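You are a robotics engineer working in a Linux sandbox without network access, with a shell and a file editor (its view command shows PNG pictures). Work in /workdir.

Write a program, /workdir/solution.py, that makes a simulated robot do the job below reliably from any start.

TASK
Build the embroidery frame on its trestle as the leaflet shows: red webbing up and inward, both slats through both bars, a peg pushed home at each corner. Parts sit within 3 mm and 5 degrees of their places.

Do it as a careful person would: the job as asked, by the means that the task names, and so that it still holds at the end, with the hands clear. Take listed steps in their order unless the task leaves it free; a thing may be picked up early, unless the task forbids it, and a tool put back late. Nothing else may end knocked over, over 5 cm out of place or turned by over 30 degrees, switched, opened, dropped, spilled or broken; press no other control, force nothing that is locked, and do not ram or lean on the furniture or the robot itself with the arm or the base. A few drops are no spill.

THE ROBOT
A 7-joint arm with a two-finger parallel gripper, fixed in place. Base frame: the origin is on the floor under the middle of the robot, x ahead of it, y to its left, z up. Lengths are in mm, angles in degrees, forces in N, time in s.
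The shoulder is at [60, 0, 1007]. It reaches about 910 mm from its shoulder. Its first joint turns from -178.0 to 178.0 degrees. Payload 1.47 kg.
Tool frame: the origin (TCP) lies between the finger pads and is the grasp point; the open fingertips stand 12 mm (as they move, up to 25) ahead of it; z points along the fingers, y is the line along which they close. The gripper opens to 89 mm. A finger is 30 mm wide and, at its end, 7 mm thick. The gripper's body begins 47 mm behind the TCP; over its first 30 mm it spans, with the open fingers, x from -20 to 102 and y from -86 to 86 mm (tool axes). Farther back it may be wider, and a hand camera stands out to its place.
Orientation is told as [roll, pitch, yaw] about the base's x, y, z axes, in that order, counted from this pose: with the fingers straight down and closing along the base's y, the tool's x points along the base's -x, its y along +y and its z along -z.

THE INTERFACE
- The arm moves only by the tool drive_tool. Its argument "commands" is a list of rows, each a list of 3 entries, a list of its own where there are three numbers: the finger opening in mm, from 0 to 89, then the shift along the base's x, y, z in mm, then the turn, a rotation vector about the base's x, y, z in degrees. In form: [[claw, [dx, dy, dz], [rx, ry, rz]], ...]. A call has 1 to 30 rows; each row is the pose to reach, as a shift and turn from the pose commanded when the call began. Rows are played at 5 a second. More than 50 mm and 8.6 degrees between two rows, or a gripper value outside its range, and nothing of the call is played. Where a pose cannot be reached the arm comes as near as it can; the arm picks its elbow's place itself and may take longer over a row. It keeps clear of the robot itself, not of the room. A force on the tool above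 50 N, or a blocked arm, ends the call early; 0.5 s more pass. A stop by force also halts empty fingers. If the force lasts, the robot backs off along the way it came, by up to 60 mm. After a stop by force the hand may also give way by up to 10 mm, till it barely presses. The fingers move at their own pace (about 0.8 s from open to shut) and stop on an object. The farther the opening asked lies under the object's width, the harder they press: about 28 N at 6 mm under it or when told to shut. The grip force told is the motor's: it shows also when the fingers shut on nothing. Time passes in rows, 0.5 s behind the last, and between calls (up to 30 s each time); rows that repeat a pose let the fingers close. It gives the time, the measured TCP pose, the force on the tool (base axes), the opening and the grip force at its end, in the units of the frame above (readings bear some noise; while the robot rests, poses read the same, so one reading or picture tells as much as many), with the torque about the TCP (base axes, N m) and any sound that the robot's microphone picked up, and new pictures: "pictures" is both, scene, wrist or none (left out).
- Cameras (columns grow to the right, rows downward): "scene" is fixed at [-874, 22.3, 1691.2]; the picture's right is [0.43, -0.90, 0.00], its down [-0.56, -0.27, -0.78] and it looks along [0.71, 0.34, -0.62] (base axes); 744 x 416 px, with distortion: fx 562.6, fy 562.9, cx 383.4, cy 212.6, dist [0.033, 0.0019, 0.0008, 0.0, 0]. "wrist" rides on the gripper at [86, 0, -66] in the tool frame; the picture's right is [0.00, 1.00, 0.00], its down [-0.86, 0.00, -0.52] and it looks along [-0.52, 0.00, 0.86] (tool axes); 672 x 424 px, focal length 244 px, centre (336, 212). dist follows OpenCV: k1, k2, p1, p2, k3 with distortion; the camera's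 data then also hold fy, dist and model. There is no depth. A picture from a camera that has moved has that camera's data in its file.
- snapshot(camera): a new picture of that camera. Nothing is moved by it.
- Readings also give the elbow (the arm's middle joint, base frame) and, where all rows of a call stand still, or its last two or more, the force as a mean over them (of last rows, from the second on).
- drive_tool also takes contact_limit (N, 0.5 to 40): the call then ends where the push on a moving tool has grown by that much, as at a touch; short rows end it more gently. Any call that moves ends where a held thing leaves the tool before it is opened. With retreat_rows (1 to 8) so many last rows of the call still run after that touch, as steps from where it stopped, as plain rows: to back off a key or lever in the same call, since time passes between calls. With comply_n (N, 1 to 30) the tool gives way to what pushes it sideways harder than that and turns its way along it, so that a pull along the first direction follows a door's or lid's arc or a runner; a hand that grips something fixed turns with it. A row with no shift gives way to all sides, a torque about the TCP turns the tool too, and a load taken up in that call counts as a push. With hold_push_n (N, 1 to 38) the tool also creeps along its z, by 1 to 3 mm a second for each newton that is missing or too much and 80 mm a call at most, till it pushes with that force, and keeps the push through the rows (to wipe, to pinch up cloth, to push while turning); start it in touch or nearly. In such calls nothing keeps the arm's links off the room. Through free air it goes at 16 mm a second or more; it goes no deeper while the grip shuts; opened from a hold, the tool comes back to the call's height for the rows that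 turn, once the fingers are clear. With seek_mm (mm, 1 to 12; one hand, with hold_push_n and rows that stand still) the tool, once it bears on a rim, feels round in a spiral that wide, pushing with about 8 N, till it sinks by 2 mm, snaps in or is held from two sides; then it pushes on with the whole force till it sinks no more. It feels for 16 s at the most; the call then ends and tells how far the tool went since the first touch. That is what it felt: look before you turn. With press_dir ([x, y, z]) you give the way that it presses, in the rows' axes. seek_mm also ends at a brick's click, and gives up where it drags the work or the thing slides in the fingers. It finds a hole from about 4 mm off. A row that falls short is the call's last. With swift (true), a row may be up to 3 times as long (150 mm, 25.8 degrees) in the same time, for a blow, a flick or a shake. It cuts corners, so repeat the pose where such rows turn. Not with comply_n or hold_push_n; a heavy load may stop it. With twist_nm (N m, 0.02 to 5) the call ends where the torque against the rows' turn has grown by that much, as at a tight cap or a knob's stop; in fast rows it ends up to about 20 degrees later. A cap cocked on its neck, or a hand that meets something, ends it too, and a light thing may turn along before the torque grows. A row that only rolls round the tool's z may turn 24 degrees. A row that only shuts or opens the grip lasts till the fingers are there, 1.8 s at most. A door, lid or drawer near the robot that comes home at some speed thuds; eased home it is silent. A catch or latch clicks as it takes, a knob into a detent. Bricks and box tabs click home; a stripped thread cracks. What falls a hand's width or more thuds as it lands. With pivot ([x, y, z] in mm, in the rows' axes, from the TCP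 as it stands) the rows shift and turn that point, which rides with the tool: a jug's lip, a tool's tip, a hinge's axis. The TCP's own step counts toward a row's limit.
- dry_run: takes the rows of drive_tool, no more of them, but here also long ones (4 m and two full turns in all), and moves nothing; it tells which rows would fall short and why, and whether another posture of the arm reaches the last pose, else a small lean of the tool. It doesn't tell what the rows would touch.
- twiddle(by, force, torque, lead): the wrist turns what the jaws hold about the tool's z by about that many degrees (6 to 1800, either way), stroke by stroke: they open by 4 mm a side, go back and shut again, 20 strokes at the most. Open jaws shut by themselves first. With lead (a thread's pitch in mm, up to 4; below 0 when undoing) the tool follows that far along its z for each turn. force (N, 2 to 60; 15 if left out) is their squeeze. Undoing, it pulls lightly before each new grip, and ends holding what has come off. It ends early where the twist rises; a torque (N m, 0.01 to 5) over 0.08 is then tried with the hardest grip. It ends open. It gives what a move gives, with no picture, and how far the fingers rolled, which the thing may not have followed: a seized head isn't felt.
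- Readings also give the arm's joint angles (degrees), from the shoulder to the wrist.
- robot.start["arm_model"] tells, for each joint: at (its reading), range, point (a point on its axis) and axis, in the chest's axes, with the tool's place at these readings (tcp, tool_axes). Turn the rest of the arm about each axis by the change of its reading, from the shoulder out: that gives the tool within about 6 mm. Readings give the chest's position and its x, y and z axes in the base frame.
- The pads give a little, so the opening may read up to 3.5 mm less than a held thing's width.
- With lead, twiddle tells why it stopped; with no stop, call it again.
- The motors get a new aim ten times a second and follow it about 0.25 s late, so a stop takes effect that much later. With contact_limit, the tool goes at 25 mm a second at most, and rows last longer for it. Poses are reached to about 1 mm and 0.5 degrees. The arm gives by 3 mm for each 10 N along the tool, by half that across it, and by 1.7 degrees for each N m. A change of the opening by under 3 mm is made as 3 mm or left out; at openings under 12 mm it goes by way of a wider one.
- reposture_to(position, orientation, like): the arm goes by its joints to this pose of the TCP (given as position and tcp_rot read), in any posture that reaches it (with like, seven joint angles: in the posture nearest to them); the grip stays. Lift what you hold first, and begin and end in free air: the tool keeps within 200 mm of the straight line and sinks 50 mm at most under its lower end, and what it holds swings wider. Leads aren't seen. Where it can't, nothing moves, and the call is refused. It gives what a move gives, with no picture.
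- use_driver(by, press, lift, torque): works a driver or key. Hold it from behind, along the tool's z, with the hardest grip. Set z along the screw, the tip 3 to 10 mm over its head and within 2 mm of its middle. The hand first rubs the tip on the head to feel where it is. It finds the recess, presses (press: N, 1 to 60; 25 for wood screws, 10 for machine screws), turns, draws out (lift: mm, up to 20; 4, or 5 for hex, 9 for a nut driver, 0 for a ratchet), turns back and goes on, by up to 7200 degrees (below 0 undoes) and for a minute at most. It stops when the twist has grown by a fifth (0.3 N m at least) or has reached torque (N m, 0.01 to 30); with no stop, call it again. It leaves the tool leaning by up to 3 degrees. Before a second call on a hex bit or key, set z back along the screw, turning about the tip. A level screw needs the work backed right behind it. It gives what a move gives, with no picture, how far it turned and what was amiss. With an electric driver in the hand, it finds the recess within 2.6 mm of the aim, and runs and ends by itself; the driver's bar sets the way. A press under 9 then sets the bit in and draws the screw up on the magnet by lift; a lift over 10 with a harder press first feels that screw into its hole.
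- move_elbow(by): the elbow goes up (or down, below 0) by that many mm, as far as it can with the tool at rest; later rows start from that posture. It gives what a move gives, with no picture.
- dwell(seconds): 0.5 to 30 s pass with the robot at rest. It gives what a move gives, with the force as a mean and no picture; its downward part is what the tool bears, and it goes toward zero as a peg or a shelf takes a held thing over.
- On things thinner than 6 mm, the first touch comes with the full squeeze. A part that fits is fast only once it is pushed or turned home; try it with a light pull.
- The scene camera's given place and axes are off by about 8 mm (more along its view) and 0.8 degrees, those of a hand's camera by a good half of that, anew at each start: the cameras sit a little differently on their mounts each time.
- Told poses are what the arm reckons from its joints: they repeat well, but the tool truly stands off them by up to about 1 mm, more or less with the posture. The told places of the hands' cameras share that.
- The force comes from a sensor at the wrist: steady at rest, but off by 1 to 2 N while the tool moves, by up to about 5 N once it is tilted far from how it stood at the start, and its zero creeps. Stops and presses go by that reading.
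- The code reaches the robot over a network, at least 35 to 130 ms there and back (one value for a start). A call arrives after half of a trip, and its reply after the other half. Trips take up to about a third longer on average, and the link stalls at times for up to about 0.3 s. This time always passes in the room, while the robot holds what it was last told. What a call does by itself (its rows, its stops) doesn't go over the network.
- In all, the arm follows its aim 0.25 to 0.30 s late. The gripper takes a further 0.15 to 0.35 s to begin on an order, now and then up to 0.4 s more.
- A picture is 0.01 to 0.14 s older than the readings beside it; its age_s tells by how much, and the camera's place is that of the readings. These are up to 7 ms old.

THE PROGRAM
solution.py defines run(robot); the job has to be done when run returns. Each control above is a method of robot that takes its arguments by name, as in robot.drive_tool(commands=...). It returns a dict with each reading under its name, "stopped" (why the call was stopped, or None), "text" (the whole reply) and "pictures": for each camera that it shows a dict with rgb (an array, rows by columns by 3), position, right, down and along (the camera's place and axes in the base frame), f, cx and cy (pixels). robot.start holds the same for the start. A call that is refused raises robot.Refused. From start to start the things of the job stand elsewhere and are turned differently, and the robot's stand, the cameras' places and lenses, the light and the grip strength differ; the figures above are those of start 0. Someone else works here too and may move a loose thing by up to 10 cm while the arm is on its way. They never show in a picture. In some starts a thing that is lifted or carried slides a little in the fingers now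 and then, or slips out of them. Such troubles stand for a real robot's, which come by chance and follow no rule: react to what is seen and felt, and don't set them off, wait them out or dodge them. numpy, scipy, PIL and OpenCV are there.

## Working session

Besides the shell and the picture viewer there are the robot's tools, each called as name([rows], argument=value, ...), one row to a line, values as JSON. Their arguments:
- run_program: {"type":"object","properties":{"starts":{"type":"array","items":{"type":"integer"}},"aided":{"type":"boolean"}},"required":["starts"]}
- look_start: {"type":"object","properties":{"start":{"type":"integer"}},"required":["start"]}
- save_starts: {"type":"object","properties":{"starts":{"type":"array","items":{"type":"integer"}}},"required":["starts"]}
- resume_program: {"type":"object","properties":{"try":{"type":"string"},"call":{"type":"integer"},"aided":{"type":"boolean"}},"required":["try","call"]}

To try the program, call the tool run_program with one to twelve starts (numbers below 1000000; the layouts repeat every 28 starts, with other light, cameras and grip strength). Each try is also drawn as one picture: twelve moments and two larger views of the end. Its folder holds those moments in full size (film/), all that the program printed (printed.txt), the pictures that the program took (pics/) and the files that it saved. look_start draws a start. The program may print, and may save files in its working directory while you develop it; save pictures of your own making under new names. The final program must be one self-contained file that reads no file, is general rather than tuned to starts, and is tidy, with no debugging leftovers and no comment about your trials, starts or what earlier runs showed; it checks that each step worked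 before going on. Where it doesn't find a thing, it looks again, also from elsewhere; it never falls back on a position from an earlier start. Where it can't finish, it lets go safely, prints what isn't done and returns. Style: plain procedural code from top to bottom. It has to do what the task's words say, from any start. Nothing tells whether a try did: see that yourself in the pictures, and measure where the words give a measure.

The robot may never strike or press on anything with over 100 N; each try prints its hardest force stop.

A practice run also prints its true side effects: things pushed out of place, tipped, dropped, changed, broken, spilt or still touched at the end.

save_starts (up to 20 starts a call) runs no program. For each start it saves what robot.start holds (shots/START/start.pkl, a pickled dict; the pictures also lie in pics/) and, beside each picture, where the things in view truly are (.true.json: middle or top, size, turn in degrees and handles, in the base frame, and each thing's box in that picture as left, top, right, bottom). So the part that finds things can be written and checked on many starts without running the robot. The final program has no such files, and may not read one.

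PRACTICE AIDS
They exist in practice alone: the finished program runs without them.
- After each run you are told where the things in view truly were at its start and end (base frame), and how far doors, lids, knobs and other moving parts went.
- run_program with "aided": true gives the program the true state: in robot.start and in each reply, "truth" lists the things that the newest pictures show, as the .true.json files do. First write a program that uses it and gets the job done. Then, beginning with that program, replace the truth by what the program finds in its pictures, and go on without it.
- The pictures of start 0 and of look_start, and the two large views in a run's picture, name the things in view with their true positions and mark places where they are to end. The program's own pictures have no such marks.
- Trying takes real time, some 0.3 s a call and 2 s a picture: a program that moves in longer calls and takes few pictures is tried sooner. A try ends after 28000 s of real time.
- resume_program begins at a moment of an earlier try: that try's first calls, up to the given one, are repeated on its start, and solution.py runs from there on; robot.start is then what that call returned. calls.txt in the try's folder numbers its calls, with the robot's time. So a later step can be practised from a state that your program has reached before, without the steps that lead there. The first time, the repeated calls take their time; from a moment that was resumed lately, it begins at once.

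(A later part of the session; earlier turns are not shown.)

run_program(starts=[1030,1031,1032,1033,1034,1035,1036,1037,1038,1039])

```text
start 1030: the program ran to its end; ended at 679 s after 431 calls; force stops 0; side effects: none; picture: runs/049_start1030/film.png
truly, at the start (base frame, mm): frame bar middle [201.0, 456.0, 755.0], turned 12.0 degrees; frame slat middle [-345.0, 484.0, 755.0], turned 78.0 degrees; frame bar middle [295.0, 525.0, 755.0], turned -4.0 degrees; frame slat middle [-282.0, 470.0, 755.0], turned 78.0 degrees; corner peg middle [338.0, 328.0, 747.0], turned -13.0 degrees; corner peg middle [471.0, 418.0, 747.0], turned -144.0 degrees; corner peg middle [458.0, 529.0, 747.0], turned 113.0 degrees; corner peg middle [462.0, 679.0, 747.0], turned 66.0 degrees
truly, at the end (base frame, mm): frame bar middle [105.0, 486.0, 789.0], turned -180.0 degrees; frame slat middle [0.0, 587.0, 787.0], turned -180.0 degrees; frame bar middle [-105.0, 486.0, 789.0], turned 0.0 degrees; frame slat middle [0.0, 386.0, 787.0], turned -180.0 degrees; corner peg middle [110.0, 386.0, 793.0], turned -63.0 degrees; corner peg middle [110.0, 587.0, 793.0], turned -104.0 degrees; corner peg middle [-109.0, 587.0, 793.0], turned -81.0 degrees; corner peg middle [-110.0, 387.0, 793.0], turned -112.0 degrees; slat rest middle [-313.0, 477.0, 746.0], turned -12.0 degrees; corner peg block middle [380.0, 486.0, 755.0], turned 0.0 degrees; leaflet middle [57.0, 824.0, 873.0], turned 10.0 degrees
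The frame is built.

start 1031: the program ran to its end; ended at 616 s after 392 calls; force stops 0; side effects: none; picture: runs/049_start1031/film.png
truly, at the start (base frame, mm): frame bar middle [515.0, 331.0, 755.0], turned 122.0 degrees; frame slat middle [180.0, 690.0, 755.0], turned 49.0 degrees; frame bar middle [546.0, 225.0, 755.0], turned -44.0 degrees; frame slat middle [228.0, 648.0, 755.0], turned 49.0 degrees; corner peg middle [541.0, 58.0, 747.0], turned -163.0 degrees; corner peg middle [613.0, 86.0, 747.0], turned 116.0 degrees; corner peg middle [729.0, 143.0, 747.0], turned 1.0 degrees; corner peg block middle [619.0, 180.0, 755.0], turned -39.0 degrees
truly, at the end (base frame, mm): frame bar middle [418.0, 340.0, 789.0], turned 135.0 degrees; frame slat middle [415.0, 486.0, 787.0], turned 135.0 degrees; frame bar middle [269.0, 489.0, 789.0], turned -45.0 degrees; frame slat middle [273.0, 344.0, 787.0], turned -45.0 degrees; corner peg middle [492.0, 408.0, 793.0], turned 49.0 degrees; corner peg middle [336.0, 563.0, 793.0], turned 63.0 degrees; corner peg middle [196.0, 422.0, 793.0], turned 46.0 degrees; corner peg middle [351.0, 267.0, 793.0], turned 64.0 degrees; slat rest middle [204.0, 669.0, 746.0], turned -41.0 degrees; corner peg block middle [619.0, 180.0, 755.0], turned -39.0 degrees; leaflet middle [548.0, 732.0, 873.0], turned -46.0 degrees
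The frame is built.

start 1032: the program ran to its end; ended at 707 s after 427 calls; force stops 0; side effects: none; picture: runs/049_start1032/film.png
truly, at the start (base frame, mm): frame bar middle [235.0, 611.0, 755.0], turned -17.0 degrees; frame slat middle [-254.0, 594.0, 755.0], turned 104.0 degrees; frame bar middle [342.0, 565.0, 755.0], turned 0.0 degrees; frame slat middle [-192.0, 609.0, 755.0], turned 104.0 degrees; corner peg middle [493.0, 473.0, 747.0], turned -92.0 degrees; corner peg middle [500.0, 550.0, 747.0], turned 145.0 degrees; corner peg middle [392.0, 602.0, 747.0], turned -13.0 degrees; corner peg middle [472.0, 680.0, 747.0], turned -130.0 degrees
truly, at the end (base frame, mm): frame bar middle [155.0, 586.0, 789.0], turned -180.0 degrees; frame slat middle [50.0, 686.0, 787.0], turned 0.0 degrees; frame bar middle [-55.0, 587.0, 789.0], turned 0.0 degrees; frame slat middle [50.0, 487.0, 787.0], turned -180.0 degrees; corner peg middle [160.0, 687.0, 793.0], turned -122.0 degrees; corner peg middle [-59.0, 687.0, 793.0], turned -88.0 degrees; corner peg middle [-60.0, 486.0, 793.0], turned -12.0 degrees; corner peg middle [160.0, 487.0, 793.0], turned 106.0 degrees; slat rest middle [-223.0, 602.0, 746.0], turned 14.0 degrees; corner peg block middle [430.0, 586.0, 755.0], turned 0.0 degrees; leaflet middle [-2.0, 927.0, 873.0], turned -11.0 degrees
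The frame is built.

start 1033: the program ran to its end; ended at 787 s after 530 calls; force stops 0; side effects: none; picture: runs/049_start1033/film.png
truly, at the start (base frame, mm): frame bar middle [267.0, 573.0, 755.0], turned -179.0 degrees; frame slat middle [-220.0, 545.0, 755.0], turned 113.0 degrees; frame bar middle [331.0, 515.0, 755.0], turned -1.0 degrees; frame slat middle [-161.0, 570.0, 755.0], turned 113.0 degrees; corner peg middle [529.0, 451.0, 747.0], turned -146.0 degrees; corner peg middle [536.0, 639.0, 747.0], turned 96.0 degrees; corner peg middle [351.0, 563.0, 747.0], turned 174.0 degrees; corner peg middle [378.0, 667.0, 747.0], turned -6.0 degrees; corner peg block middle [419.0, 512.0, 755.0], turned -4.0 degrees
truly, at the end (base frame, mm): frame bar middle [155.0, 536.0, 789.0], turned 180.0 degrees; frame slat middle [50.0, 636.0, 787.0], turned 180.0 degrees; frame bar middle [-55.0, 536.0, 789.0], turned 0.0 degrees; frame slat middle [49.0, 437.0, 787.0], turned 180.0 degrees; corner peg middle [160.0, 436.0, 793.0], turned -78.0 degrees; corner peg middle [18.0, 443.0, 748.0], turned -168.0 degrees; corner peg middle [160.0, 636.0, 793.0], turned -58.0 degrees; leaflet middle [66.0, 850.0, 873.0], turned 1.0 degrees; corner peg block middle [419.0, 512.0, 755.0], turned -4.0 degrees; slat rest middle [-190.0, 558.0, 746.0], turned 23.0 degrees
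Trying again: the bar has slipped out of the fingers
Trying again: the peg has slipped out of the fingers
Trying again: a peg is out of reach
Trying again: a peg is out of reach
Trying again: a peg is out of reach
Trying again: a peg is out of reach
Trying again: a peg is out of reach
Trying again: a peg is out of reach
Trying again: a peg is out of reach
Trying again: a peg is out of reach
Trying again: a peg is out of reach
Trying again: a peg is out of reach
Trying again: a peg is out of reach
Not seen in place: near left peg.

start 1034: the program ran to its end; ended at 578 s after 379 calls; force stops 0; side effects: none; picture: runs/049_start1034/film.png
truly, at the start (base frame, mm): frame bar middle [536.0, 316.0, 755.0], turned 128.0 degrees; frame slat middle [138.0, 672.0, 755.0], turned 62.0 degrees; frame bar middle [647.0, 305.0, 755.0], turned 131.0 degrees; frame slat middle [195.0, 641.0, 755.0], turned 62.0 degrees; corner peg middle [627.0, 14.0, 747.0], turned 153.0 degrees; corner peg middle [703.0, 100.0, 747.0], turned -151.0 degrees; corner peg middle [509.0, 127.0, 747.0], turned -178.0 degrees; corner peg middle [745.0, 277.0, 747.0], turned -177.0 degrees; slat rest middle [166.0, 657.0, 746.0], turned -28.0 degrees
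truly, at the end (base frame, mm): frame bar middle [418.0, 340.0, 789.0], turned 135.0 degrees; frame slat middle [414.0, 485.0, 787.0], turned 135.0 degrees; frame bar middle [269.0, 489.0, 789.0], turned -45.0 degrees; frame slat middle [273.0, 344.0, 787.0], turned -45.0 degrees; corner peg middle [491.0, 408.0, 793.0], turned 42.0 degrees; corner peg middle [337.0, 563.0, 793.0], turned 75.0 degrees; corner peg middle [195.0, 422.0, 793.0], turned 34.0 degrees; corner peg middle [351.0, 267.0, 793.0], turned -32.0 degrees; slat rest middle [166.0, 657.0, 746.0], turned -28.0 degrees; leaflet middle [523.0, 725.0, 873.0], turned -48.0 degrees; corner peg block middle [612.0, 146.0, 755.0], turned -45.0 degrees
The frame is built.

start 1035: the program ran to its end; ended at 792 s after 508 calls; force stops 0; side effects: none; picture: runs/049_start1035/film.png
truly, at the start (base frame, mm): frame bar middle [224.0, 396.0, 755.0], turned 10.0 degrees; frame slat middle [-283.0, 493.0, 755.0], turned 108.0 degrees; frame bar middle [331.0, 442.0, 755.0], turned -1.0 degrees; frame slat middle [-222.0, 512.0, 755.0], turned 108.0 degrees; corner peg middle [437.0, 278.0, 764.0], turned -54.0 degrees; corner peg middle [399.0, 360.0, 764.0], turned 91.0 degrees; corner peg middle [526.0, 472.0, 747.0], turned 138.0 degrees; corner peg middle [422.0, 489.0, 747.0], turned -116.0 degrees; leaflet middle [113.0, 745.0, 873.0], turned 5.0 degrees; slat rest middle [-252.0, 503.0, 746.0], turned 18.0 degrees
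truly, at the end (base frame, mm): frame bar middle [-55.0, 436.0, 789.0], turned 0.0 degrees; frame slat middle [50.0, 537.0, 787.0], turned 180.0 degrees; frame bar middle [156.0, 436.0, 789.0], turned 180.0 degrees; frame slat middle [50.0, 337.0, 787.0], turned 0.0 degrees; corner peg middle [160.0, 337.0, 793.0], turned 21.0 degrees; corner peg middle [-60.0, 337.0, 793.0], turned -45.0 degrees; corner peg middle [-60.0, 537.0, 793.0], turned -179.0 degrees; corner peg middle [160.0, 536.0, 793.0], turned -103.0 degrees; leaflet middle [113.0, 745.0, 873.0], turned 5.0 degrees; slat rest middle [-252.0, 503.0, 746.0], turned 18.0 degrees; corner peg block middle [427.0, 343.0, 755.0], turned -18.0 degrees
Trying again: the bar has slipped out of the fingers
Trying again: the peg is no longer where it was
Trying again: the near left peg isn't in its hole
Trying again: the peg is no longer where it was
Trying again: the peg is no longer where it was
The frame is built.

start 1036: the program ran to its end; ended at 573 s after 366 calls; force stops 0; side effects: none; picture: runs/049_start1036/film.png
truly, at the start (base frame, mm): frame bar middle [187.0, 530.0, 755.0], turned 4.0 degrees; frame slat middle [-263.0, 532.0, 755.0], turned 67.0 degrees; frame bar middle [290.0, 628.0, 755.0], turned -1.0 degrees; frame slat middle [-204.0, 506.0, 755.0], turned 67.0 degrees; corner peg middle [430.0, 416.0, 747.0], turned -147.0 degrees; corner peg middle [347.0, 453.0, 747.0], turned 6.0 degrees; corner peg middle [392.0, 664.0, 747.0], turned -79.0 degrees; corner peg middle [334.0, 502.0, 747.0], turned 138.0 degrees; corner peg block middle [380.0, 536.0, 755.0], turned 0.0 degrees
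truly, at the end (base frame, mm): frame bar middle [-105.0, 536.0, 789.0], turned 0.0 degrees; frame slat middle [0.0, 637.0, 787.0], turned 0.0 degrees; frame bar middle [106.0, 536.0, 789.0], turned 180.0 degrees; frame slat middle [0.0, 437.0, 787.0], turned -180.0 degrees; corner peg middle [110.0, 637.0, 793.0], turned -105.0 degrees; corner peg middle [-110.0, 437.0, 793.0], turned -44.0 degrees; corner peg middle [-110.0, 636.0, 793.0], turned -92.0 degrees; corner peg middle [110.0, 437.0, 793.0], turned 151.0 degrees; slat rest middle [-233.0, 519.0, 746.0], turned -23.0 degrees; leaflet middle [5.0, 856.0, 873.0], turned 7.0 degrees; corner peg block middle [380.0, 536.0, 755.0], turned 0.0 degrees
The frame is built.

start 1037: the program ran to its end; ended at 665 s after 417 calls; force stops 0; side effects: none; picture: runs/049_start1037/film.png
truly, at the start (base frame, mm): frame bar middle [283.0, 521.0, 755.0], turned -2.0 degrees; frame slat middle [-234.0, 493.0, 755.0], turned 75.0 degrees; frame bar middle [381.0, 534.0, 755.0], turned -171.0 degrees; frame slat middle [-172.0, 477.0, 755.0], turned 75.0 degrees; corner peg middle [542.0, 399.0, 747.0], turned 143.0 degrees; corner peg middle [596.0, 419.0, 747.0], turned -11.0 degrees; corner peg middle [580.0, 470.0, 747.0], turned -86.0 degrees; corner peg middle [382.0, 752.0, 747.0], turned 32.0 degrees
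truly, at the end (base frame, mm): frame bar middle [-6.0, 486.0, 789.0], turned 0.0 degrees; frame slat middle [100.0, 586.0, 787.0], turned -180.0 degrees; frame bar middle [206.0, 486.0, 789.0], turned -180.0 degrees; frame slat middle [100.0, 386.0, 787.0], turned 0.0 degrees; corner peg middle [211.0, 387.0, 793.0], turned -70.0 degrees; corner peg middle [210.0, 586.0, 793.0], turned 88.0 degrees; corner peg middle [-10.0, 586.0, 793.0], turned -81.0 degrees; corner peg middle [-10.0, 387.0, 793.0], turned -18.0 degrees; slat rest middle [-202.0, 485.0, 746.0], turned -15.0 degrees; leaflet middle [-16.0, 771.0, 873.0], turned 2.0 degrees; corner peg block middle [480.0, 486.0, 755.0], turned 0.0 degrees
Trying again: the bar has slipped out of the fingers
Trying again: the peg has slipped out of the fingers
The frame is built.

start 1038: the program ran to its end; ended at 756 s after 454 calls; force stops 0; side effects: none; picture: runs/049_start1038/film.png
truly, at the start (base frame, mm): frame bar middle [520.0, 350.0, 755.0], turned -60.0 degrees; frame slat middle [162.0, 624.0, 755.0], turned 58.0 degrees; frame bar middle [610.0, 278.0, 755.0], turned -44.0 degrees; frame slat middle [216.0, 590.0, 755.0], turned 58.0 degrees; corner peg middle [558.0, 44.0, 747.0], turned 71.0 degrees; corner peg middle [635.0, 236.0, 747.0], turned 131.0 degrees; corner peg middle [761.0, 270.0, 747.0], turned 66.0 degrees; corner peg middle [798.0, 168.0, 747.0], turned 70.0 degrees; corner peg block middle [648.0, 181.0, 755.0], turned -45.0 degrees
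truly, at the end (base frame, mm): frame bar middle [305.0, 524.0, 789.0], turned -45.0 degrees; frame slat middle [449.0, 521.0, 787.0], turned -45.0 degrees; frame bar middle [454.0, 376.0, 789.0], turned 135.0 degrees; frame slat middle [308.0, 379.0, 787.0], turned 135.0 degrees; corner peg middle [527.0, 443.0, 793.0], turned -147.0 degrees; corner peg middle [371.0, 598.0, 793.0], turned 177.0 degrees; corner peg middle [231.0, 456.0, 793.0], turned -91.0 degrees; corner peg middle [386.0, 302.0, 793.0], turned 86.0 degrees; slat rest middle [190.0, 606.0, 746.0], turned -32.0 degrees; leaflet middle [498.0, 746.0, 873.0], turned -40.0 degrees; corner peg block middle [648.0, 181.0, 755.0], turned -45.0 degrees
Trying again: the peg has slipped out of the fingers
Trying again: the peg has slipped out of the fingers
Trying again: the peg has slipped out of the fingers
The frame is built.

start 1039: the program ran to its end; ended at 697 s after 437 calls; force stops 0; side effects: none; picture: runs/049_start1039/film.png
truly, at the start (base frame, mm): frame bar middle [223.0, 584.0, 755.0], turned 3.0 degrees; frame slat middle [-251.0, 550.0, 755.0], turned 103.0 degrees; frame bar middle [286.0, 596.0, 755.0], turned 1.0 degrees; frame slat middle [-188.0, 564.0, 755.0], turned 103.0 degrees; corner peg middle [468.0, 581.0, 747.0], turned 110.0 degrees; corner peg middle [422.0, 532.0, 748.0], turned 172.0 degrees; corner peg middle [337.0, 651.0, 747.0], turned 177.0 degrees; corner peg middle [294.0, 799.0, 747.0], turned -2.0 degrees; corner peg block middle [380.0, 586.0, 755.0], turned 0.0 degrees
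truly, at the end (base frame, mm): frame bar middle [-106.0, 587.0, 789.0], turned 0.0 degrees; frame slat middle [0.0, 687.0, 787.0], turned 0.0 degrees; frame bar middle [105.0, 586.0, 789.0], turned 180.0 degrees; frame slat middle [0.0, 487.0, 787.0], turned 180.0 degrees; corner peg middle [109.0, 687.0, 793.0], turned -114.0 degrees; corner peg middle [-111.0, 687.0, 793.0], turned -56.0 degrees; corner peg middle [-110.0, 487.0, 793.0], turned -105.0 degrees; corner peg middle [110.0, 487.0, 793.0], turned -60.0 degrees; slat rest middle [-220.0, 557.0, 746.0], turned 13.0 degrees; leaflet middle [-50.0, 885.0, 873.0], turned 9.0 degrees; corner peg block middle [380.0, 585.0, 755.0], turned 0.0 degrees
The frame is built.
```

View /workdir/runs/049_start1033/film.png

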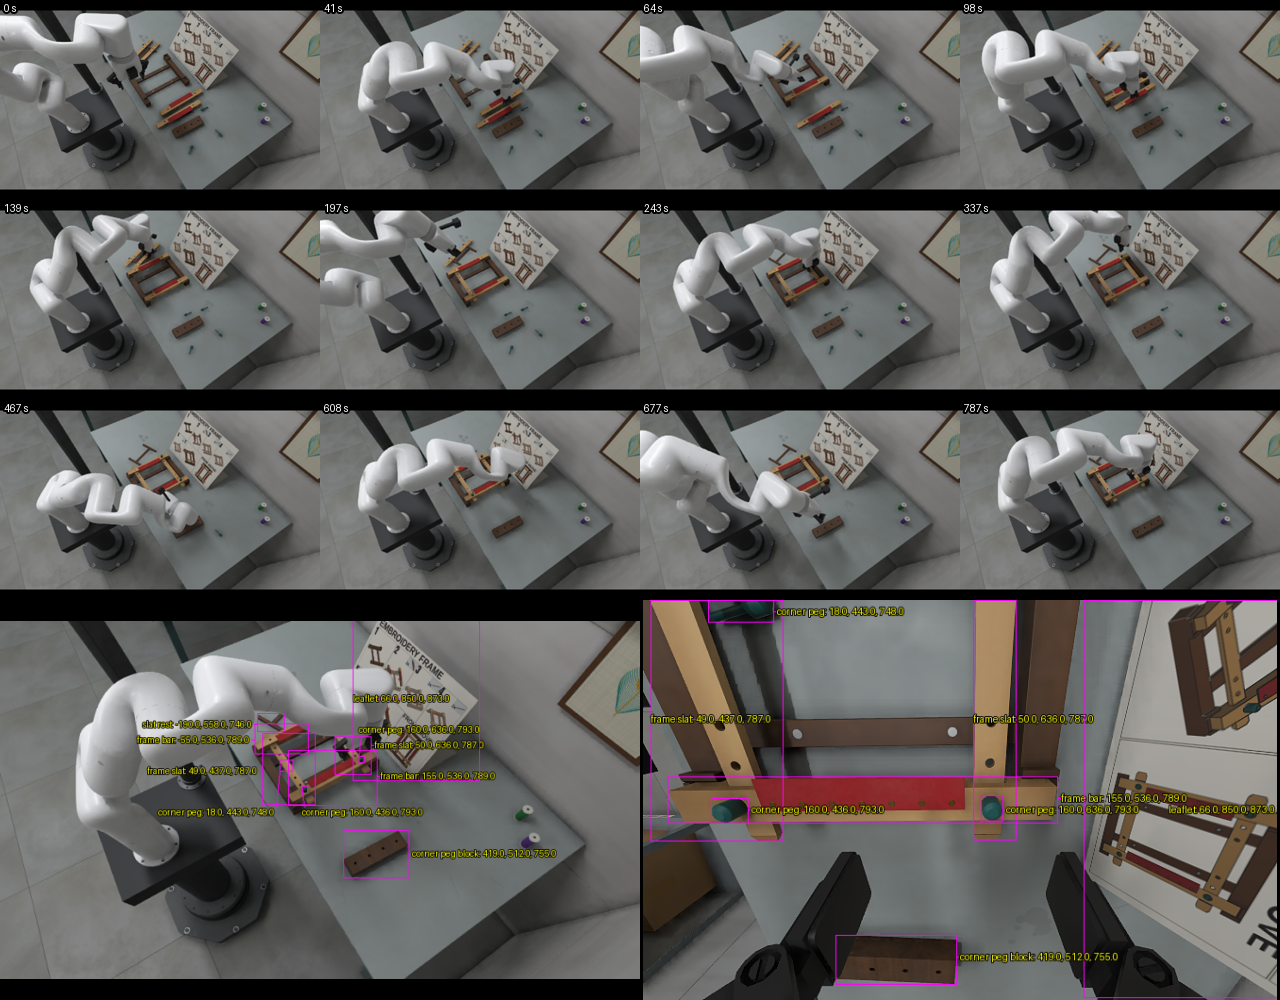

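View /workdir/runs/049_start1035/film.png

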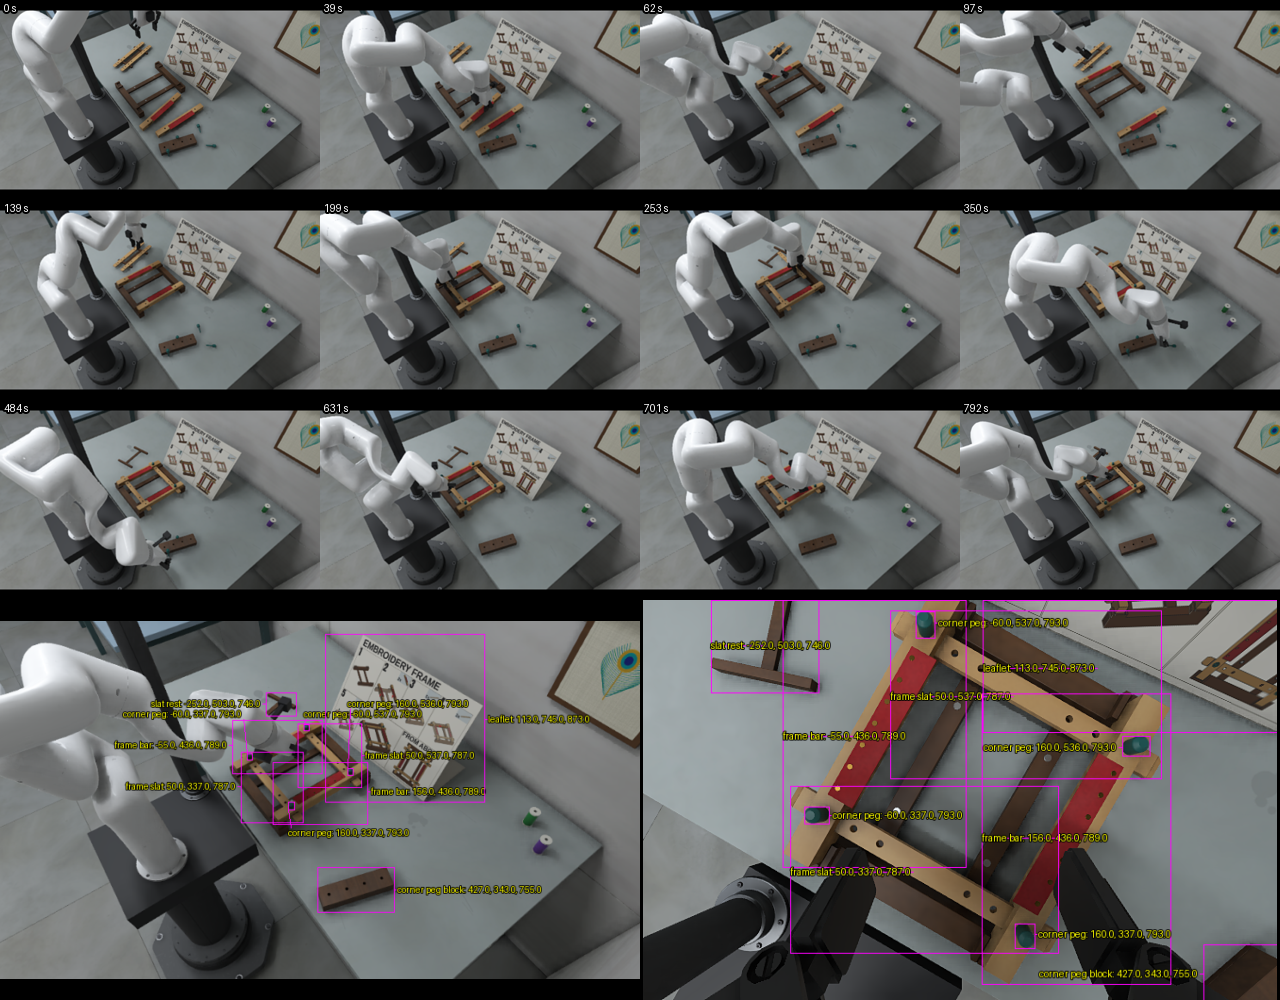

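```bash
cd /workdir && ls runs/049_start1033 runs/049_start1033/film && ls runs/049_start1033/pics | tail -20 && grep -n "^def " solution.py
```

```text
runs/049_start1033:
calls.txt
film
film.png
pics
printed.txt
solution.py

runs/049_start1033/film:
00_0s.png
01_41s.png
02_64s.png
03_98s.png
04_139s.png
05_197s.png
06_243s.png
07_337s.png
08_467s.png
09_608s.png
10_677s.png
11_787s.png
551_wrist.json
551_wrist.png
553_wrist.json
553_wrist.png
560_wrist.json
560_wrist.png
563_wrist.json
563_wrist.png
566_wrist.json
566_wrist.png
568_wrist.json
568_wrist.png
573_wrist.json
573_wrist.png
576_wrist.json
576_wrist.png
579_wrist.json
579_wrist.png
581_wrist.json
581_wrist.png
19:def shift(x=0.0, y=0.0, z=0.0):
25:def turn(x=0.0, y=0.0, z=0.0):
31:def inv(T):
35:def apply(T, points):
39:def rotvec(R):
43:def heading(v):
47:def apart(A, B):
57:def box(xs, ys, zs):
61:def rings(profile, x=0.0, y=0.0):
109:def upright(T):
113:def finger_tip(gap):
122:def fingers(gap):
136:def blocks(things):
145:def clearance(first, second):
158:def make_view(picture, tool=None, gap=0.0):
172:def camera(view):
176:def project(view, T, points):
182:def on_plane(view, pixels, z):
189:def sample(image, pixels, outside=0.0):
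195:def paint(mask, view, T, corners):
206:def hidden(view, covers=()):
217:def colours(view):
233:def confirmed(view, colour, T, points):
241:def search(view, frame, reach, layers, angles, count=1, cell=3.0, covers=()):
284:def rim(corners, eye):
302:def behind(points, eye, corners):
310:def outline(view, T, shape, mask):
347:def shows(view, T, shape, covers):
352:def edges(view, pixels, normals, keys, reach):
368:def fit(views, shape, T, leeway, reach=6, covers=(), calibrate=False):
413:def best_fit(views, shape, poses, leeway, enough=0.85, **options):
437:def gripping():
442:def note(reply):
454:def chain(angles):
469:def postures(T):
504:def obstacles(but=None):
511:def above_table(room):
516:def hand(gap):
521:def hand_clearance(poses, room):
529:def path_clearance(angles):
537:def wide_enough(gaps):
542:def bend(angles):
549:def reposture(q):
558:def pinned(q, places):
567:def route(goal, count, raised, low):
580:def follow(leg, gently):
590:def go_by_joints(T):
610:def go_straight(T):
619:def try_travel(T):
629:def travel(T):
634:def move(T, limit=None, step=30.0):
645:def rise(height):
649:def withdraw(gap):
657:def set_claw(gap):
663:def look():
669:def easiest(plans, best=np.inf, choice=None):
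687:def learn_arm(start):
721:def tool_pose(point, yaw, tilt=0.0):
726:def bearing(point):
730:def place_camera(eye, yaw=None):
750:def look_from(eye, yaw=None):
756:def find_leaflet(view):
773:def find_trestle():
822:def find_parts(view, kind):
838:def webbing_seen(views, T):
845:def find_fallen(view, kind):
877:def peg_leeway(T):
882:def peg_poses(heads, pitch):
888:def likeliest_peg(views, poses):
895:def find_pegs(view):
918:def missing():
923:def mark_built(name, place, shape):
928:def add_loose(kind, poses):
937:def survey(kind):
966:def short_of(T, distance):
972:def crowding(T, gap, room, wanted):
981:def tried_before(T):
986:def on_trestle(P):
991:def urgency(P):
996:def covering(kind, P):
1003:def pick(kind, P, grasp, gap, width, leeway):
1029:def held_pose():
1033:def measure_held(view, leeway, covers=()):
1048:def carrying(T):
1053:def bring(T, point=(0, 0, 0)):
1061:def frame_seen(view, covers=()):
1068:def set_down(P):
1076:def lay_aside(ways, regrip=None):
1105:def bar_place(side):
1110:def bar_roll(P):
1115:def plan_bar(bars):
1143:def turn_bar_up(roll):
1149:def seat_bar(side):
1167:def out_of_place(view, name, goal, shape):
1175:def lay_bar():
1195:def slat_place(row, way):
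1200:def slat_grasp(along, tilt=0, depth=7.5):
1206:def plan_slat(slats, row):
1231:def slat_position(goal):
1236:def slide(goal, until, step=4.0):
1241:def draw_out():
1250:def enter_mortise(row, way, mouth):
1264:def let_slat_go():
1271:def begin_slat(row):
1293:def find_threaded(row):
1308:def push_on(row, way, T):
1332:def thread_slat(row):
1356:def peg_place(corner, out=0.0, yaw=0.0):
1361:def low_grasp(point, under, yaw, tilt, width, aside=0.0, roll=0.0):
1369:def peg_grasps(P):
1401:def plan_peg(P, now=None):
1417:def troubles(P):
1422:def teal_covered(views, T):
1433:def eyes_on(P):
1444:def look_at(P, eye):
1451:def triangulate_peg(view, P):
1466:def inspect_peg(P):
1487:def plan_rake(P):
1515:def rake_peg(P):
1530:def free_peg():
1546:def lift_peg():
1556:def plan_corner():
1573:def hole_seen(view, corner):
1581:def insert_peg(corner, yaw, out):
1601:def see_peg(view, corner):
1609:def press_peg(corner):
1638:def fit_peg():
1667:def let_go():
1679:def check_frame():
1693:def reopen(name):
1704:def next_step():
1715:def run(robot):
```

```bash
cd /workdir && sed -n 1,135p solution.py
```

```text
"""Builds the embroidery frame on its trestle: two bars, two slats, four pegs.

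Parts are found by fitting their outlines in the hand camera's pictures. Poses
are 4x4 matrices; lengths are in mm and angles in degrees.
"""
import contextlib
import itertools

import cv2
import numpy as np
from scipy.spatial import ConvexHull
from scipy.spatial.transform import Rotation

S = {}  # what is known about the robot and the room during a run


# ---------------------------------------------------------------- poses

def shift(x=0.0, y=0.0, z=0.0):
    T = np.eye(4)
    T[:3, 3] = x, y, z
    return T


def turn(x=0.0, y=0.0, z=0.0):
    T = np.eye(4)
    T[:3, :3] = Rotation.from_rotvec([x, y, z], degrees=True).as_matrix()
    return T


def inv(T):
    return np.linalg.inv(T)


def apply(T, points):
    return np.asarray(points, float) @ T[:3, :3].T + T[:3, 3]


def rotvec(R):
    return Rotation.from_matrix(R[:3, :3]).as_rotvec(degrees=True)


def heading(v):
    return np.degrees(np.arctan2(v[1], v[0]))


def apart(A, B):
    """Distance and angle between two poses."""
    return np.linalg.norm(A[:3, 3] - B[:3, 3]), np.linalg.norm(rotvec(inv(A) @ B))


DOWN = turn(y=180)  # the tool with its fingers straight down


# ---------------------------------------------------------------- shapes

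def box(xs, ys, zs):
    return np.array(list(itertools.product(xs, ys, zs)), float)


def rings(profile, x=0.0, y=0.0):
    """Circles about a line along z, one for each (radius, height)."""
    a = np.linspace(0, 2 * np.pi, 24, endpoint=False)
    return np.array([[x + r * np.cos(t), y + r * np.sin(t), z] for r, z in profile for t in a])


# A shape is a list of convex pieces: (corners, colour key, facing). The key
# weighs red, green and blue so that the piece reads higher than what is around
# it. A mark on a surface has the direction it faces; a solid piece has None.
WOOD, DARK, BRIGHT, HOLE, RED, TEAL = np.array(
    [[1, 0, -1], [.3, -.3, -.7], [0, .3, .5], [-1, 0, 1], [1, -1.3, .3], [-2.4, 1.2, .75]], np.float32)
UP = np.array([0, 0, 1.0])
SIDES = (-1, 1)

BAR_X, SLAT_Y = 110.0, 100.0  # the corners, from the trestle's middle
SEAT, BAR_HALF = 34.0, 14.0  # the pockets' floor over the table; half a bar's thickness
LEVEL = SEAT + BAR_HALF  # the bars' and slats' middle over the table
PEG_HEAD = 16.0  # the height of a peg's head

BAR_NAMES = {-1: "left bar", 1: "right bar"}
SLAT_NAMES = {-1: "near slat", 1: "far slat"}
PEG_NAMES = {(-1, -1): "near left peg", (1, -1): "near right peg", (-1, 1): "far left peg", (1, 1): "far right peg"}

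TRESTLE = (
    [(box((-134.6, 134.6), (128 * j, 158 * j), (0, SEAT)), DARK, None) for j in SIDES]
    + [(box((87.5 * i, 132.6 * i), (128 * j, 158.3 * j), (SEAT, 44)), DARK, None)
       for i in SIDES for j in SIDES]
    + [(box((48 * i, 72 * i), (-130, 130), (0, 12)), DARK, None) for i in SIDES]
    + [(rings([(4.5, 13.3)], 60 * i, 70 * j), BRIGHT, UP) for i in SIDES for j in SIDES])
BAR = (
    [(box((-14, 14), (-150, 150), (-14, 14)), WOOD, None),
     (box((-4, 23), (-80, 80), (14, 15)), RED, None)]
    + [(rings([(3.4, 14 * k)], 0, SLAT_Y * j), HOLE, UP * k) for j in SIDES for k in SIDES]
    + [(box([14 * i], SLAT_Y * j + np.array([-12.5, 12.5]), (-4, 4)), HOLE, np.array([i, 0, 0]))
       for i in SIDES for j in SIDES])
SLAT = (
    [(np.vstack([box((-144, 144), (-12, 12), (-3.5, 3.5)),
                 box((-150, 150), (-9, 9), (-1.5, 1.5))]), WOOD, None)]
    + [(rings([(3.4, 3.5)], x * i), HOLE, UP) for x in (50, 80, 110) for i in SIDES])
BLOCK = [(box((-25, 25), (-90, 90), (-15, 15)), DARK, None)]
TABLE = [(box((-1500, 1500), (-1500, 1500), (-100, 0)), None, None)]
LEAFLET = [(box((-210, 210), (0, 12), (0, 300)), None, None)]
# A peg's origin is the middle of its head; z runs from its point to its head.
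PEG = [(rings([(4, 8), (7.3, 4.5), (7.3, -8)]), TEAL, None),
       (rings([(2.9, -8), (2.9, -37), (1, -42)]), TEAL, None)]
SHAPES = {"bar": BAR, "slat": SLAT, "peg": PEG, "block": BLOCK}


def upright(T):
    return T[2, 2] > 0.8


def finger_tip(gap):
    """How far the fingertips stand ahead of the TCP at this opening."""
    return np.interp(gap, [0, 15, 30, 45, 60, 75, 89], [24.3, 24.6, 24.3, 23, 20.6, 17, 12])


# A finger's stretches, from its tip back: half its width, its thickness, and where the stretch begins and ends.
FINGER = [(15, 7.5, 0, 12), (15, 10, 12, 24), (15, 14, 24, 45), (19, 20, 43, 95), (13, 29, 45, 53), (13, 42, 53, 95)]


def fingers(gap):
    """Both fingers as a shape in the tool frame."""
    tip, half = finger_tip(gap), gap / 2
    return [(box((-x, x), (half * j, (half + thick) * j), (tip - back, tip - front)), None, None)
            for x, thick, front, back in FINGER for j in SIDES]


PALM = [(box((-20, 38), (-32, 32), (-70, -46)), None, None)]  # as far as it shows in the hand's pictures
# The rest of the hand in the tool frame: camera, palm, body and wrist.
HAND = [(box(*ranges), None, None) for ranges in [
    ((60, 102), (-62, 62), (-90, -47)), ((-20, 70), (-35, 35), (-90, -47)),
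    ((-40, 40), (-60, 60), (-150, -77)), ((-46, 46), (-46, 46), (-295, -150))]]
```

```bash
cd /workdir && sed -n 1356,1751p solution.py
```

```text
def peg_place(corner, out=0.0, yaw=0.0):
    """A peg's pose in the trestle's frame, when it stands out by so much from being home."""
    return shift(BAR_X * corner[0], SLAT_Y * corner[1], LEVEL + BAR_HALF + PEG_HEAD / 2 + out) @ turn(z=yaw)


def low_grasp(point, under, yaw, tilt, width, aside=0.0, roll=0.0):
    """The tool with a point between its pads, near their low corner, and its fingertips so far under the point."""
    low_corner = np.sign(tilt) * max(0, 15 - 3.2 / max(1e-3, np.sin(np.radians(abs(tilt)))))
    T = tool_pose(point, yaw, tilt) @ turn(x=roll) @ shift(x=low_corner + aside)
    lowest = min(apply(T, corners)[:, 2].min() for corners, _, _ in fingers(width)[:2])
    return T @ shift(z=(max(S["frame"][2, 3] + 0.3, point[2] - under) - lowest) / T[2, 2])


def peg_grasps(P):
    """Ways to grip a peg, the best first: (fault, tool pose, width, whether it can go straight to its hole).

    A lying peg is gripped across its head, from end to end or across its shaft.
    """
    back, (head, middle, shaft) = heading(P[:3, 2]), apply(P, np.outer([0, -17, -31], UP))
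    if upright(P):
        grasps = []
        for tilt, yaw in itertools.product((0, 15, -15, 28), range(0, 360, 30)):
            T = tool_pose(head, back + yaw, tilt) @ shift(z=6 - finger_tip(15))
            # The fingers should close square to the peg, and the camera see it from the side.
            x, y, z = (inv(T) @ P)[:3, 2]
            grasps.append((abs(tilt) / 20 + 15 * abs(y) + max(0, heading([-z, x]) - 5) / 8, T, 15, True))
        return sorted(grasps, key=lambda grasp: grasp[0])
    level = abs(P[2, 2]) < 0.12
    under = 10 if level and head[2] < S["frame"][2, 3] + 10 else 6.5
    grasps = [(abs(tilt + 20) / 10, low_grasp(head, under, back, tilt, 15), 15, P[2, 2] > -0.12)
              for tilt in (-18, -25, -10)]
    stances = [(tilt, 0) for tilt in (-20, 0, 12, 22, 30, 36, 45, 54)]
    stances += [(0, -1), (0, 1), (8, -0.7), (45, -0.3), (54, -0.3), (62, -0.25)]
    for yaw, (tilt, side) in itertools.product((back, back + 180), stances):
        fault = 4 + abs(tilt) / 30 + abs(side) / 2
        for skew in (0, -20, 20, -40, 40, -55, 55):
            for extra, point, width, aside in ((0, head, 15, 11), (1.5, shaft, 6, 7)):
                T = low_grasp(point, under, yaw + skew, tilt, width, aside * side)
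                grasps.append((fault + extra + abs(skew) / 6, T, width, False))
        for skew in (0, -10, 10) if level else ():
            T = low_grasp(middle, under, yaw + 90 + skew, tilt, 50, (9.5 - abs(skew) / 4) * side)
            grasps.append((fault + 1 + abs(skew) / 10, T, 50, False))
    return sorted(grasps, key=lambda grasp: grasp[0])


def plan_peg(P, now=None):
    """The fault of the best way to grip a peg at pose P, and that way if there is one.

    The peg may still lie elsewhere now.
    """
    others = above_table(obstacles(but=P if now is None else now))
    room, best, plan = np.vstack([others, blocks([(P, PEG)])]), 28, None
    for fault, T, width, direct in peg_grasps(P):
        # The fingers mustn't straddle anything else.
        if fault < best and clearance(T @ hand(width), others) > 0 and clearance(T @ hand(0), others) > -width / 6:
            plans = [(fault + abs(12 - spare) / 6 + crowding(T, width + spare, room, 3) + tried_before(T),
                      [T, short_of(T, HOVER)], (inv(P) @ T, width + spare, width, direct)) for spare in (12, 7, 22)]
            best, plan = easiest(plans, best, plan)
    return best, plan


def troubles(P):
    """How often something has failed near the peg at pose P."""
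    return sum(apart(P, T)[0] < 40 for T in S["failed"])


def teal_covered(views, T):
    """How many more pixels of the pegs' colour than of others a peg with pose T covers in the pictures."""
    total = 0
    for view in views:
        mask = np.zeros(view["rgb"].shape[:2], np.uint8)
        for corners, _, _ in PEG:
            paint(mask, view, T, corners)
        total += (2 * colours(view)["teal"][mask > hidden(view)] - 1).sum()
    return total


def eyes_on(P):
    """Places for the camera over a peg: the less of it the frame hides and the steeper the view, the earlier."""
    spots, inward = apply(P, np.outer([5, 0, -5, -20, -35], UP)), heading(S["frame"][:3, 3] - P[:3, 3])
    pieces = [apply(T, corners) for T, shape in [S["fixed"][2], *S["built"].values()]
              for corners, _, facing in shape if facing is None]
    eyes = [P[:3, 3] + apply(turn(z=inward + yaw), [out, 0, 190 + out / 8])
            for out, count in ((0, 1), (70, 6), (170, 12)) for yaw in np.arange(count) * 360 / count]
    return sorted(eyes, key=lambda eye: np.any([behind(spots, eye, piece) for piece in pieces], axis=0).sum()
                  + tried_before(shift(*eye)))


def look_at(P, eye):
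    """A picture from this place, with the hand turned so that its fingers don't hide the part at pose P."""
    toward = P[:3, 3] - eye
    aside = (bearing(eye) - heading(toward) + 180) % 360 - 180
    return look_from(eye, heading(toward) + np.clip(aside, -65, 65) if np.hypot(*toward[:2]) > 100 else None)


def triangulate_peg(view, P):
    """The pose of a peg that may lean or lie on other things, from this picture and one from another side."""
    pixel, table = project(view, P, [[0, 0, 0]]), S["frame"][2, 3]
    heads = [on_plane(view, pixel, table + z)[0] for z in np.arange(7.5, 105, 4)]
    views = [view, look_at(P, next(eye for eye in eyes_on(P) if apart(shift(*eye), camera(view))[0] > 55))]
    fits = [fit(views, PEG, P, peg_leeway(P), reach=4, covers=covering("peg", P))]
    for pitch in [*range(-90, 50, 15), 90] if fits[0][1] < 0.9 else ():
        poses = peg_poses(heads, pitch)
        T = likeliest_peg(views, poses[(poses @ [*PEG_POINT, 1])[:, 2] > table - 4])
        T, share = fit(views, PEG, T, [4, 4, 4, 8, 8, 0.01], reach=6)
        if share > max(0.45, fits[0][1]):
            fits.append((T, share))
    return max(fits, key=lambda result: teal_covered(views, result[0]) * (0.5 + result[1]))[0]


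def inspect_peg(P):
    """The peg near pose P as seen from close by."""
    set_claw(89)
    eye = eyes_on(P)[0]
    view = look_at(P, eye)
    for i, old in enumerate(S["loose"]["block"]):
        T, share = fit([view], BLOCK, old, [3, 3, 0.5, 0.1, 0.1, 2])
        S["loose"]["block"][i] = T if share > 0.6 else old
    seen = sorted(find_pegs(view), key=lambda T: apart(T, P)[0])
    S["loose"]["peg"] = seen + [T for T in S["loose"]["peg"] if apart(T, P)[0] > 1
                                and all(apart(T, other)[0] > 14 for other in seen)]
    if not seen:
        S["failed"] += [P, shift(*eye)]
        raise Mishap("the peg is no longer where it was")
    P, share = fit([view], PEG, seen[0], peg_leeway(seen[0]), reach=4)
    if share < 0.7 or on_trestle(P) or troubles(P):
        P = triangulate_peg(view, P)
    S["loose"]["peg"][0] = P
    return P


def plan_rake(P):
    """Where the shut fingers begin and end to push a peg along its length, and where that leaves the peg."""
    room, plans = above_table(obstacles(but=P)), []
    stances = [(180, 0, 0), (180, 15, 0), (180, 30, 0), (0, 0, 0), (0, -15, 0)]
    stances += [(yaw, 0, roll) for yaw in (0, 180) for roll in (-28, 28)]
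    for (way, rear), distance in itertools.product(((1, -42), (-1, 8)), (40, 70, 110)):
        toward = heading(way * P[:3, 2])
        forward = turn(z=toward)[:3, 0]
        goal = shift(*forward * distance) @ P
        swept = blocks([(shift(*forward * along) @ P, PEG) for along in np.linspace(0, distance, 5)])
        if clearance(swept, room) < -3 or (inv(S["frame"]) @ goal)[1, 3] < -150:
            continue
        then = distance / 40 + plan_peg(goal, P)[0]
        for (yaw, tilt, roll), aside in itertools.product(stances, range(-9, 10, 3)):
            point = apply(P, [0, 0, rear]) + apply(turn(z=toward), [-22, aside, 0])
            start = low_grasp(point, 5.5, toward + yaw, tilt, 0, roll=roll)
            poses = [shift(*forward * along) @ start for along in np.linspace(0, distance + abs(rear) + 5, 4)]
            fault = max(crowding(T, 0, room, 2) for T in poses) + tried_before(start)
            if fault < 20:
                plans.append((then + fault + abs(tilt + roll) / 30 + abs(aside) / 6, [start, poses[-1]],
                              (start, poses[-1], goal)))
    plan = easiest(plans)[1]
    if plan is None:
        S["failed"].append(P)
        raise Mishap("a peg is out of reach")
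    return plan


def rake_peg(P):
    """Pushes a peg that is too hemmed in to be gripped to a better place."""
    start, end, goal = plan_rake(P)
    S["failed"].append(start)
    set_claw(0)
    travel(shift(z=HOVER) @ start)
    move(start, limit=4, step=3)
    if apart(S["tool"], start)[0] > 3.5:
        raise Mishap("the fingers met something beside the peg")
    move(end, limit=5, step=5)
    withdraw(0)
    S["loose"]["peg"] = [goal if T is P else T for T in S["loose"]["peg"]]
    return goal


def free_peg():
    """Draws the held peg out sideways, if something is in the way of lifting it."""
    T, held = held_pose(), S["held"]
    if held["width"] < 16.5:
        # In so narrow a grip, a peg that was taken askew has swung square to the fingers.
        pivot = shift(*apply(T, [0, 0, -31 if held["width"] < 10 else 0]))
        skew = (heading(S["tool"][:3, 1]) - heading(T[:3, 2])) % 180 - 90
        held["pose"] = inv(S["tool"]) @ pivot @ turn(z=skew) @ inv(pivot) @ T
    room, ways = above_table(obstacles()), []
    for distance, yaw in itertools.product((0, 15, 30, 50), range(0, 360, 20)):
        way = turn(z=yaw)[:3, 0] * distance + 2 * UP
        poses = [shift(*way / 2) @ S["tool"]] + [shift(*way + z * UP) @ S["tool"] for z in range(0, 70, 10)]
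        ways.append((distance / 25 + max(0, 2 - hand_clearance(poses, room).min()), way))
    move(shift(*min(ways, key=lambda way: way[0])[1]) @ S["tool"], limit=5, step=4)


def lift_peg():
    """Lifts the held peg slowly, till it is clear of the things around it."""
    poses = [shift(z=z) @ S["tool"] for z in range(60, 121, 15)]
    move(poses[np.minimum(hand_clearance(poses, obstacles()), 25).argmax()], step=10)
    if S["gap"] < 16.5:
        # The peg is round, so its x may be taken as the line along which the fingers close.
        held, spin = S["held"], turn(z=(heading(S["held"]["pose"][1]) + 90) % 180 - 90)
        held["pose"], held["from"] = held["pose"] @ spin, held["from"] @ spin


def plan_corner():
    """Which corner the held peg goes to, from which side, and how deep the fingers let it in."""
    room, own, plans = obstacles(), hand(S["gap"] + 10), []
    for corner, yaw in itertools.product(PEG_NAMES, range(0, 360, 15)):
        if PEG_NAMES[corner] not in S["built"]:
            for out in (8, 12, 16, 19, 22):
                T = carrying(S["frame"] @ peg_place(corner, out, yaw))
                if clearance(T @ own, room) > 1:
                    fault = out / 8 + 5 * (clearance(T @ own[:len(HAND)], room) < 15) - corner[1]
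                    plans.append((fault, [T, shift(z=65) @ T], (corner, yaw, out)))
                    break
    plan = easiest(plans)[1]
    if plan is None:
        raise Mishap("the peg can't reach a corner in this grip")
    return plan


def hole_seen(view, corner):
    """The trestle's pose as the bar at this corner shows it in the picture."""
    place = bar_place(corner[0])
    pegs = [(held_pose(), PEG)] + [thing for name, thing in S["built"].items() if name in PEG_NAMES.values()]
    T, share = fit([view], BAR, S["frame"] @ place, [1.5, 1.5, 0.4, 0.1, 0.1, 0.2], reach=6, covers=pegs)
    return T @ inv(place) if share > 0.5 else S["frame"]


def insert_peg(corner, yaw, out):
    """Puts the held peg's point into the hole at a corner and lowers it as far as the fingers allow."""
    beside = S["frame"] @ shift(y=20 * corner[1])  # here the point shows against plain wood
    leeway = [*0.5 + 3 * abs(S["held"]["from"][2, :3]), 4, 1.5, 0.01]  # it slides mostly the way it was lifted
    travel(carrying(beside @ peg_place(corner, 60, yaw)))
    for x, y in ((0, 0), (0, 0), (1.5, 0), (-1.5, 0), (0, 1.5), (0, -1.5)):
        move(carrying(beside @ peg_place(corner, 46, yaw)))
        measure_held(look(), leeway)
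        S["begun"].add(PEG_NAMES[corner])
        bring(S["frame"] @ peg_place(corner, 43, yaw), PEG_POINT)
        frame = hole_seen(look(), corner)
        bring(frame @ shift(x, y) @ peg_place(corner, 38, yaw), PEG_POINT)
        move(shift(z=out - 38) @ S["tool"], limit=5, step=1.2)
        height = (inv(frame @ peg_place(corner)) @ held_pose())[2, 3]
        if height < 26:
            return withdraw(27)
        rise(46 - height)
    raise Mishap("the peg doesn't find its hole")


def see_peg(view, corner):
    """How far the peg at a corner stands out from being home; infinity if there is none."""
    fits = [fit([view], PEG[:1], S["frame"] @ peg_place(corner, out), [1, 1, 3, 1, 1, 0.01], reach=4)
            for out in (0, 6, 12, 18, 24)]
    T, share = max(fits, key=lambda result: result[1])
    return (inv(S["frame"] @ peg_place(corner)) @ T)[2, 3] if share > 0.55 else np.inf


def press_peg(corner):
    """Pushes the peg at a corner home with the shut fingers."""
    name, top = PEG_NAMES[corner], apply(S["frame"] @ peg_place(corner), [0, 0, PEG_HEAD / 2])
    room, plans = obstacles(), []
    for yaw, tilt in itertools.product(range(0, 360, 30), (0, 8, 16)):
        T = tool_pose(top, yaw, tilt) @ shift(z=-finger_tip(0))
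        plans.append((tilt / 4 + crowding(T, 0, room, 12), [T], T))
    T = easiest(plans)[1]
    if T is None:
        raise Mishap("the %s is out of reach" % name)
    set_claw(0)
    travel(shift(z=70) @ T)
    move(shift(z=45) @ T)
    out = see_peg(look(), corner)
    for _ in range(3):
        if out > 30:
            S["begun"].discard(name)
            raise Mishap("the %s isn't in its hole" % name)
        move(shift(z=out + 5) @ T)
        move(shift(z=-24) @ T, limit=30, step=1.5)
        felt = S["tool"][2, 3] - T[2, 3]
        move(shift(z=45) @ T)
        out = see_peg(look(), corner)
        if felt < 1.5 and out < 2:
            rise(50)
            return mark_built(name, peg_place(corner), PEG)
    raise Mishap("the %s doesn't go home" % name)


def fit_peg():
    """Takes the handiest peg to a corner; one that is awkward to grip is first laid on a better place."""
    for corner, name in PEG_NAMES.items():
        if name in S["begun"]:
            return press_peg(corner)
    P = min(survey("peg"), key=lambda T: plan_peg(T)[0] - urgency(T) + 8 * troubles(T))
    for _ in range(3):
        P = inspect_peg(P)
        plan = plan_peg(P)[1]
        if plan is None:
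            P = rake_peg(P)
            continue
        grasp, gap, width, direct = plan
        pick("peg", P, grasp, gap, width, peg_leeway(P))
        if not upright(P):
            free_peg()
        lift_peg()
        if direct and S["gap"] < 16.5:
            corner, yaw, out = plan_corner()
            insert_peg(corner, yaw, out)
            return press_peg(corner)
        # One that stood on its head may be let go with its point still raised; it then falls flat.
        ways = [(0, turn(x=90), 0)] + [(4, turn(x=125 * side), 0) for side in SIDES if P[2, 2] < -0.3]
        P = lay_aside(ways, lambda P: low_grasp(P[:3, 3], 10, heading(P[:3, 2]), -18, 15))
        S["loose"]["peg"].append(P)


# ---------------------------------------------------------------- the job

def let_go():
    """Puts down what the hand holds, where it was taken if that can be done, and takes the hand clear."""
    held = S["held"]
    if held and held["from"] is not None:
        P, held["from"] = held["from"], None
        rise(40)
        return set_down(P)
    if gripping():
        move(shift(z=S["frame"][2, 3] - S["tool"][2, 3]) @ S["tool"], limit=3, step=2)
    withdraw(S["gap"] + 10)


def check_frame():
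    """Looks at the parts that have been placed, and gives the names of those that no picture shows in place."""
    doubted = list(S["built"])
    set_claw(89)
    for eye in ((0, -20, 280), (-70, -60, 250), (70, 30, 250)):
        if doubted:
            view = look_from(apply(S["frame"], eye), heading(S["frame"][:3, 1]))
            fine = [name for corner, name in PEG_NAMES.items() if name in doubted and see_peg(view, corner) < 4]
            fine += [name for name in doubted if name not in PEG_NAMES.values()
                     and out_of_place(view, name, *S["built"][name]) < 3]
            doubted = [name for name in doubted if name not in fine]
    return doubted


def reopen(name):
    """Counts a part as missing again, unless a later part locks it where it is."""
    row = name.split()[0]
    later = [other for other in [*S["built"], *S["begun"]]
             if name.endswith("bar") and other.endswith("slat")
             or name.endswith("slat") and other.endswith("peg") and other.startswith(row)]
    if not later:
        del S["built"][name]
        S["begun"].add(name)


def next_step():
    """Works on the first part that is still missing."""
    name = missing()[0]
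    if name in BAR_NAMES.values():
        lay_bar()
    elif name in SLAT_NAMES.values():
        thread_slat(-1 if name == SLAT_NAMES[-1] else 1)
    else:
        fit_peg()


def run(robot):
    """Builds the frame step by step; after a mishap it lets go, looks at the work and goes on from there."""
    S.clear()
    S.update(robot=robot, found=False, held=None, claw=89.0, built={}, begun=set(), failed=[],
             loose={"bar": [], "slat": [], "peg": [], "block": []})
    learn_arm(robot.start)
    note(robot.start)
    S["lens"] = apply(inv(S["tool"]), robot.start["pictures"]["wrist"]["position"])
    upset, doubted, fewest, setbacks = False, [], len(missing()), 0
    while setbacks < 12:
        try:
            if upset:
                let_go()
            if not S["found"]:
                find_trestle()
            if upset or not missing():
                doubted = check_frame()
                for name in reversed(doubted):
                    reopen(name)
            upset = False
            if not missing():
                break
            next_step()
        except (Mishap, robot.Refused) as trouble:
            print("Trying again: %s" % trouble)
            upset = True
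        setbacks = 0 if len(missing()) < fewest else setbacks + 1
        fewest = min(fewest, len(missing()))
    for _ in range(3):
        try:
            if upset:
                let_go()
            upset = False
        except (Mishap, robot.Refused):
            continue
    undone = missing() + [name for name in doubted if name in S["built"]]
    print("Not seen in place: %s." % ", ".join(undone) if undone else "The frame is built.")
```

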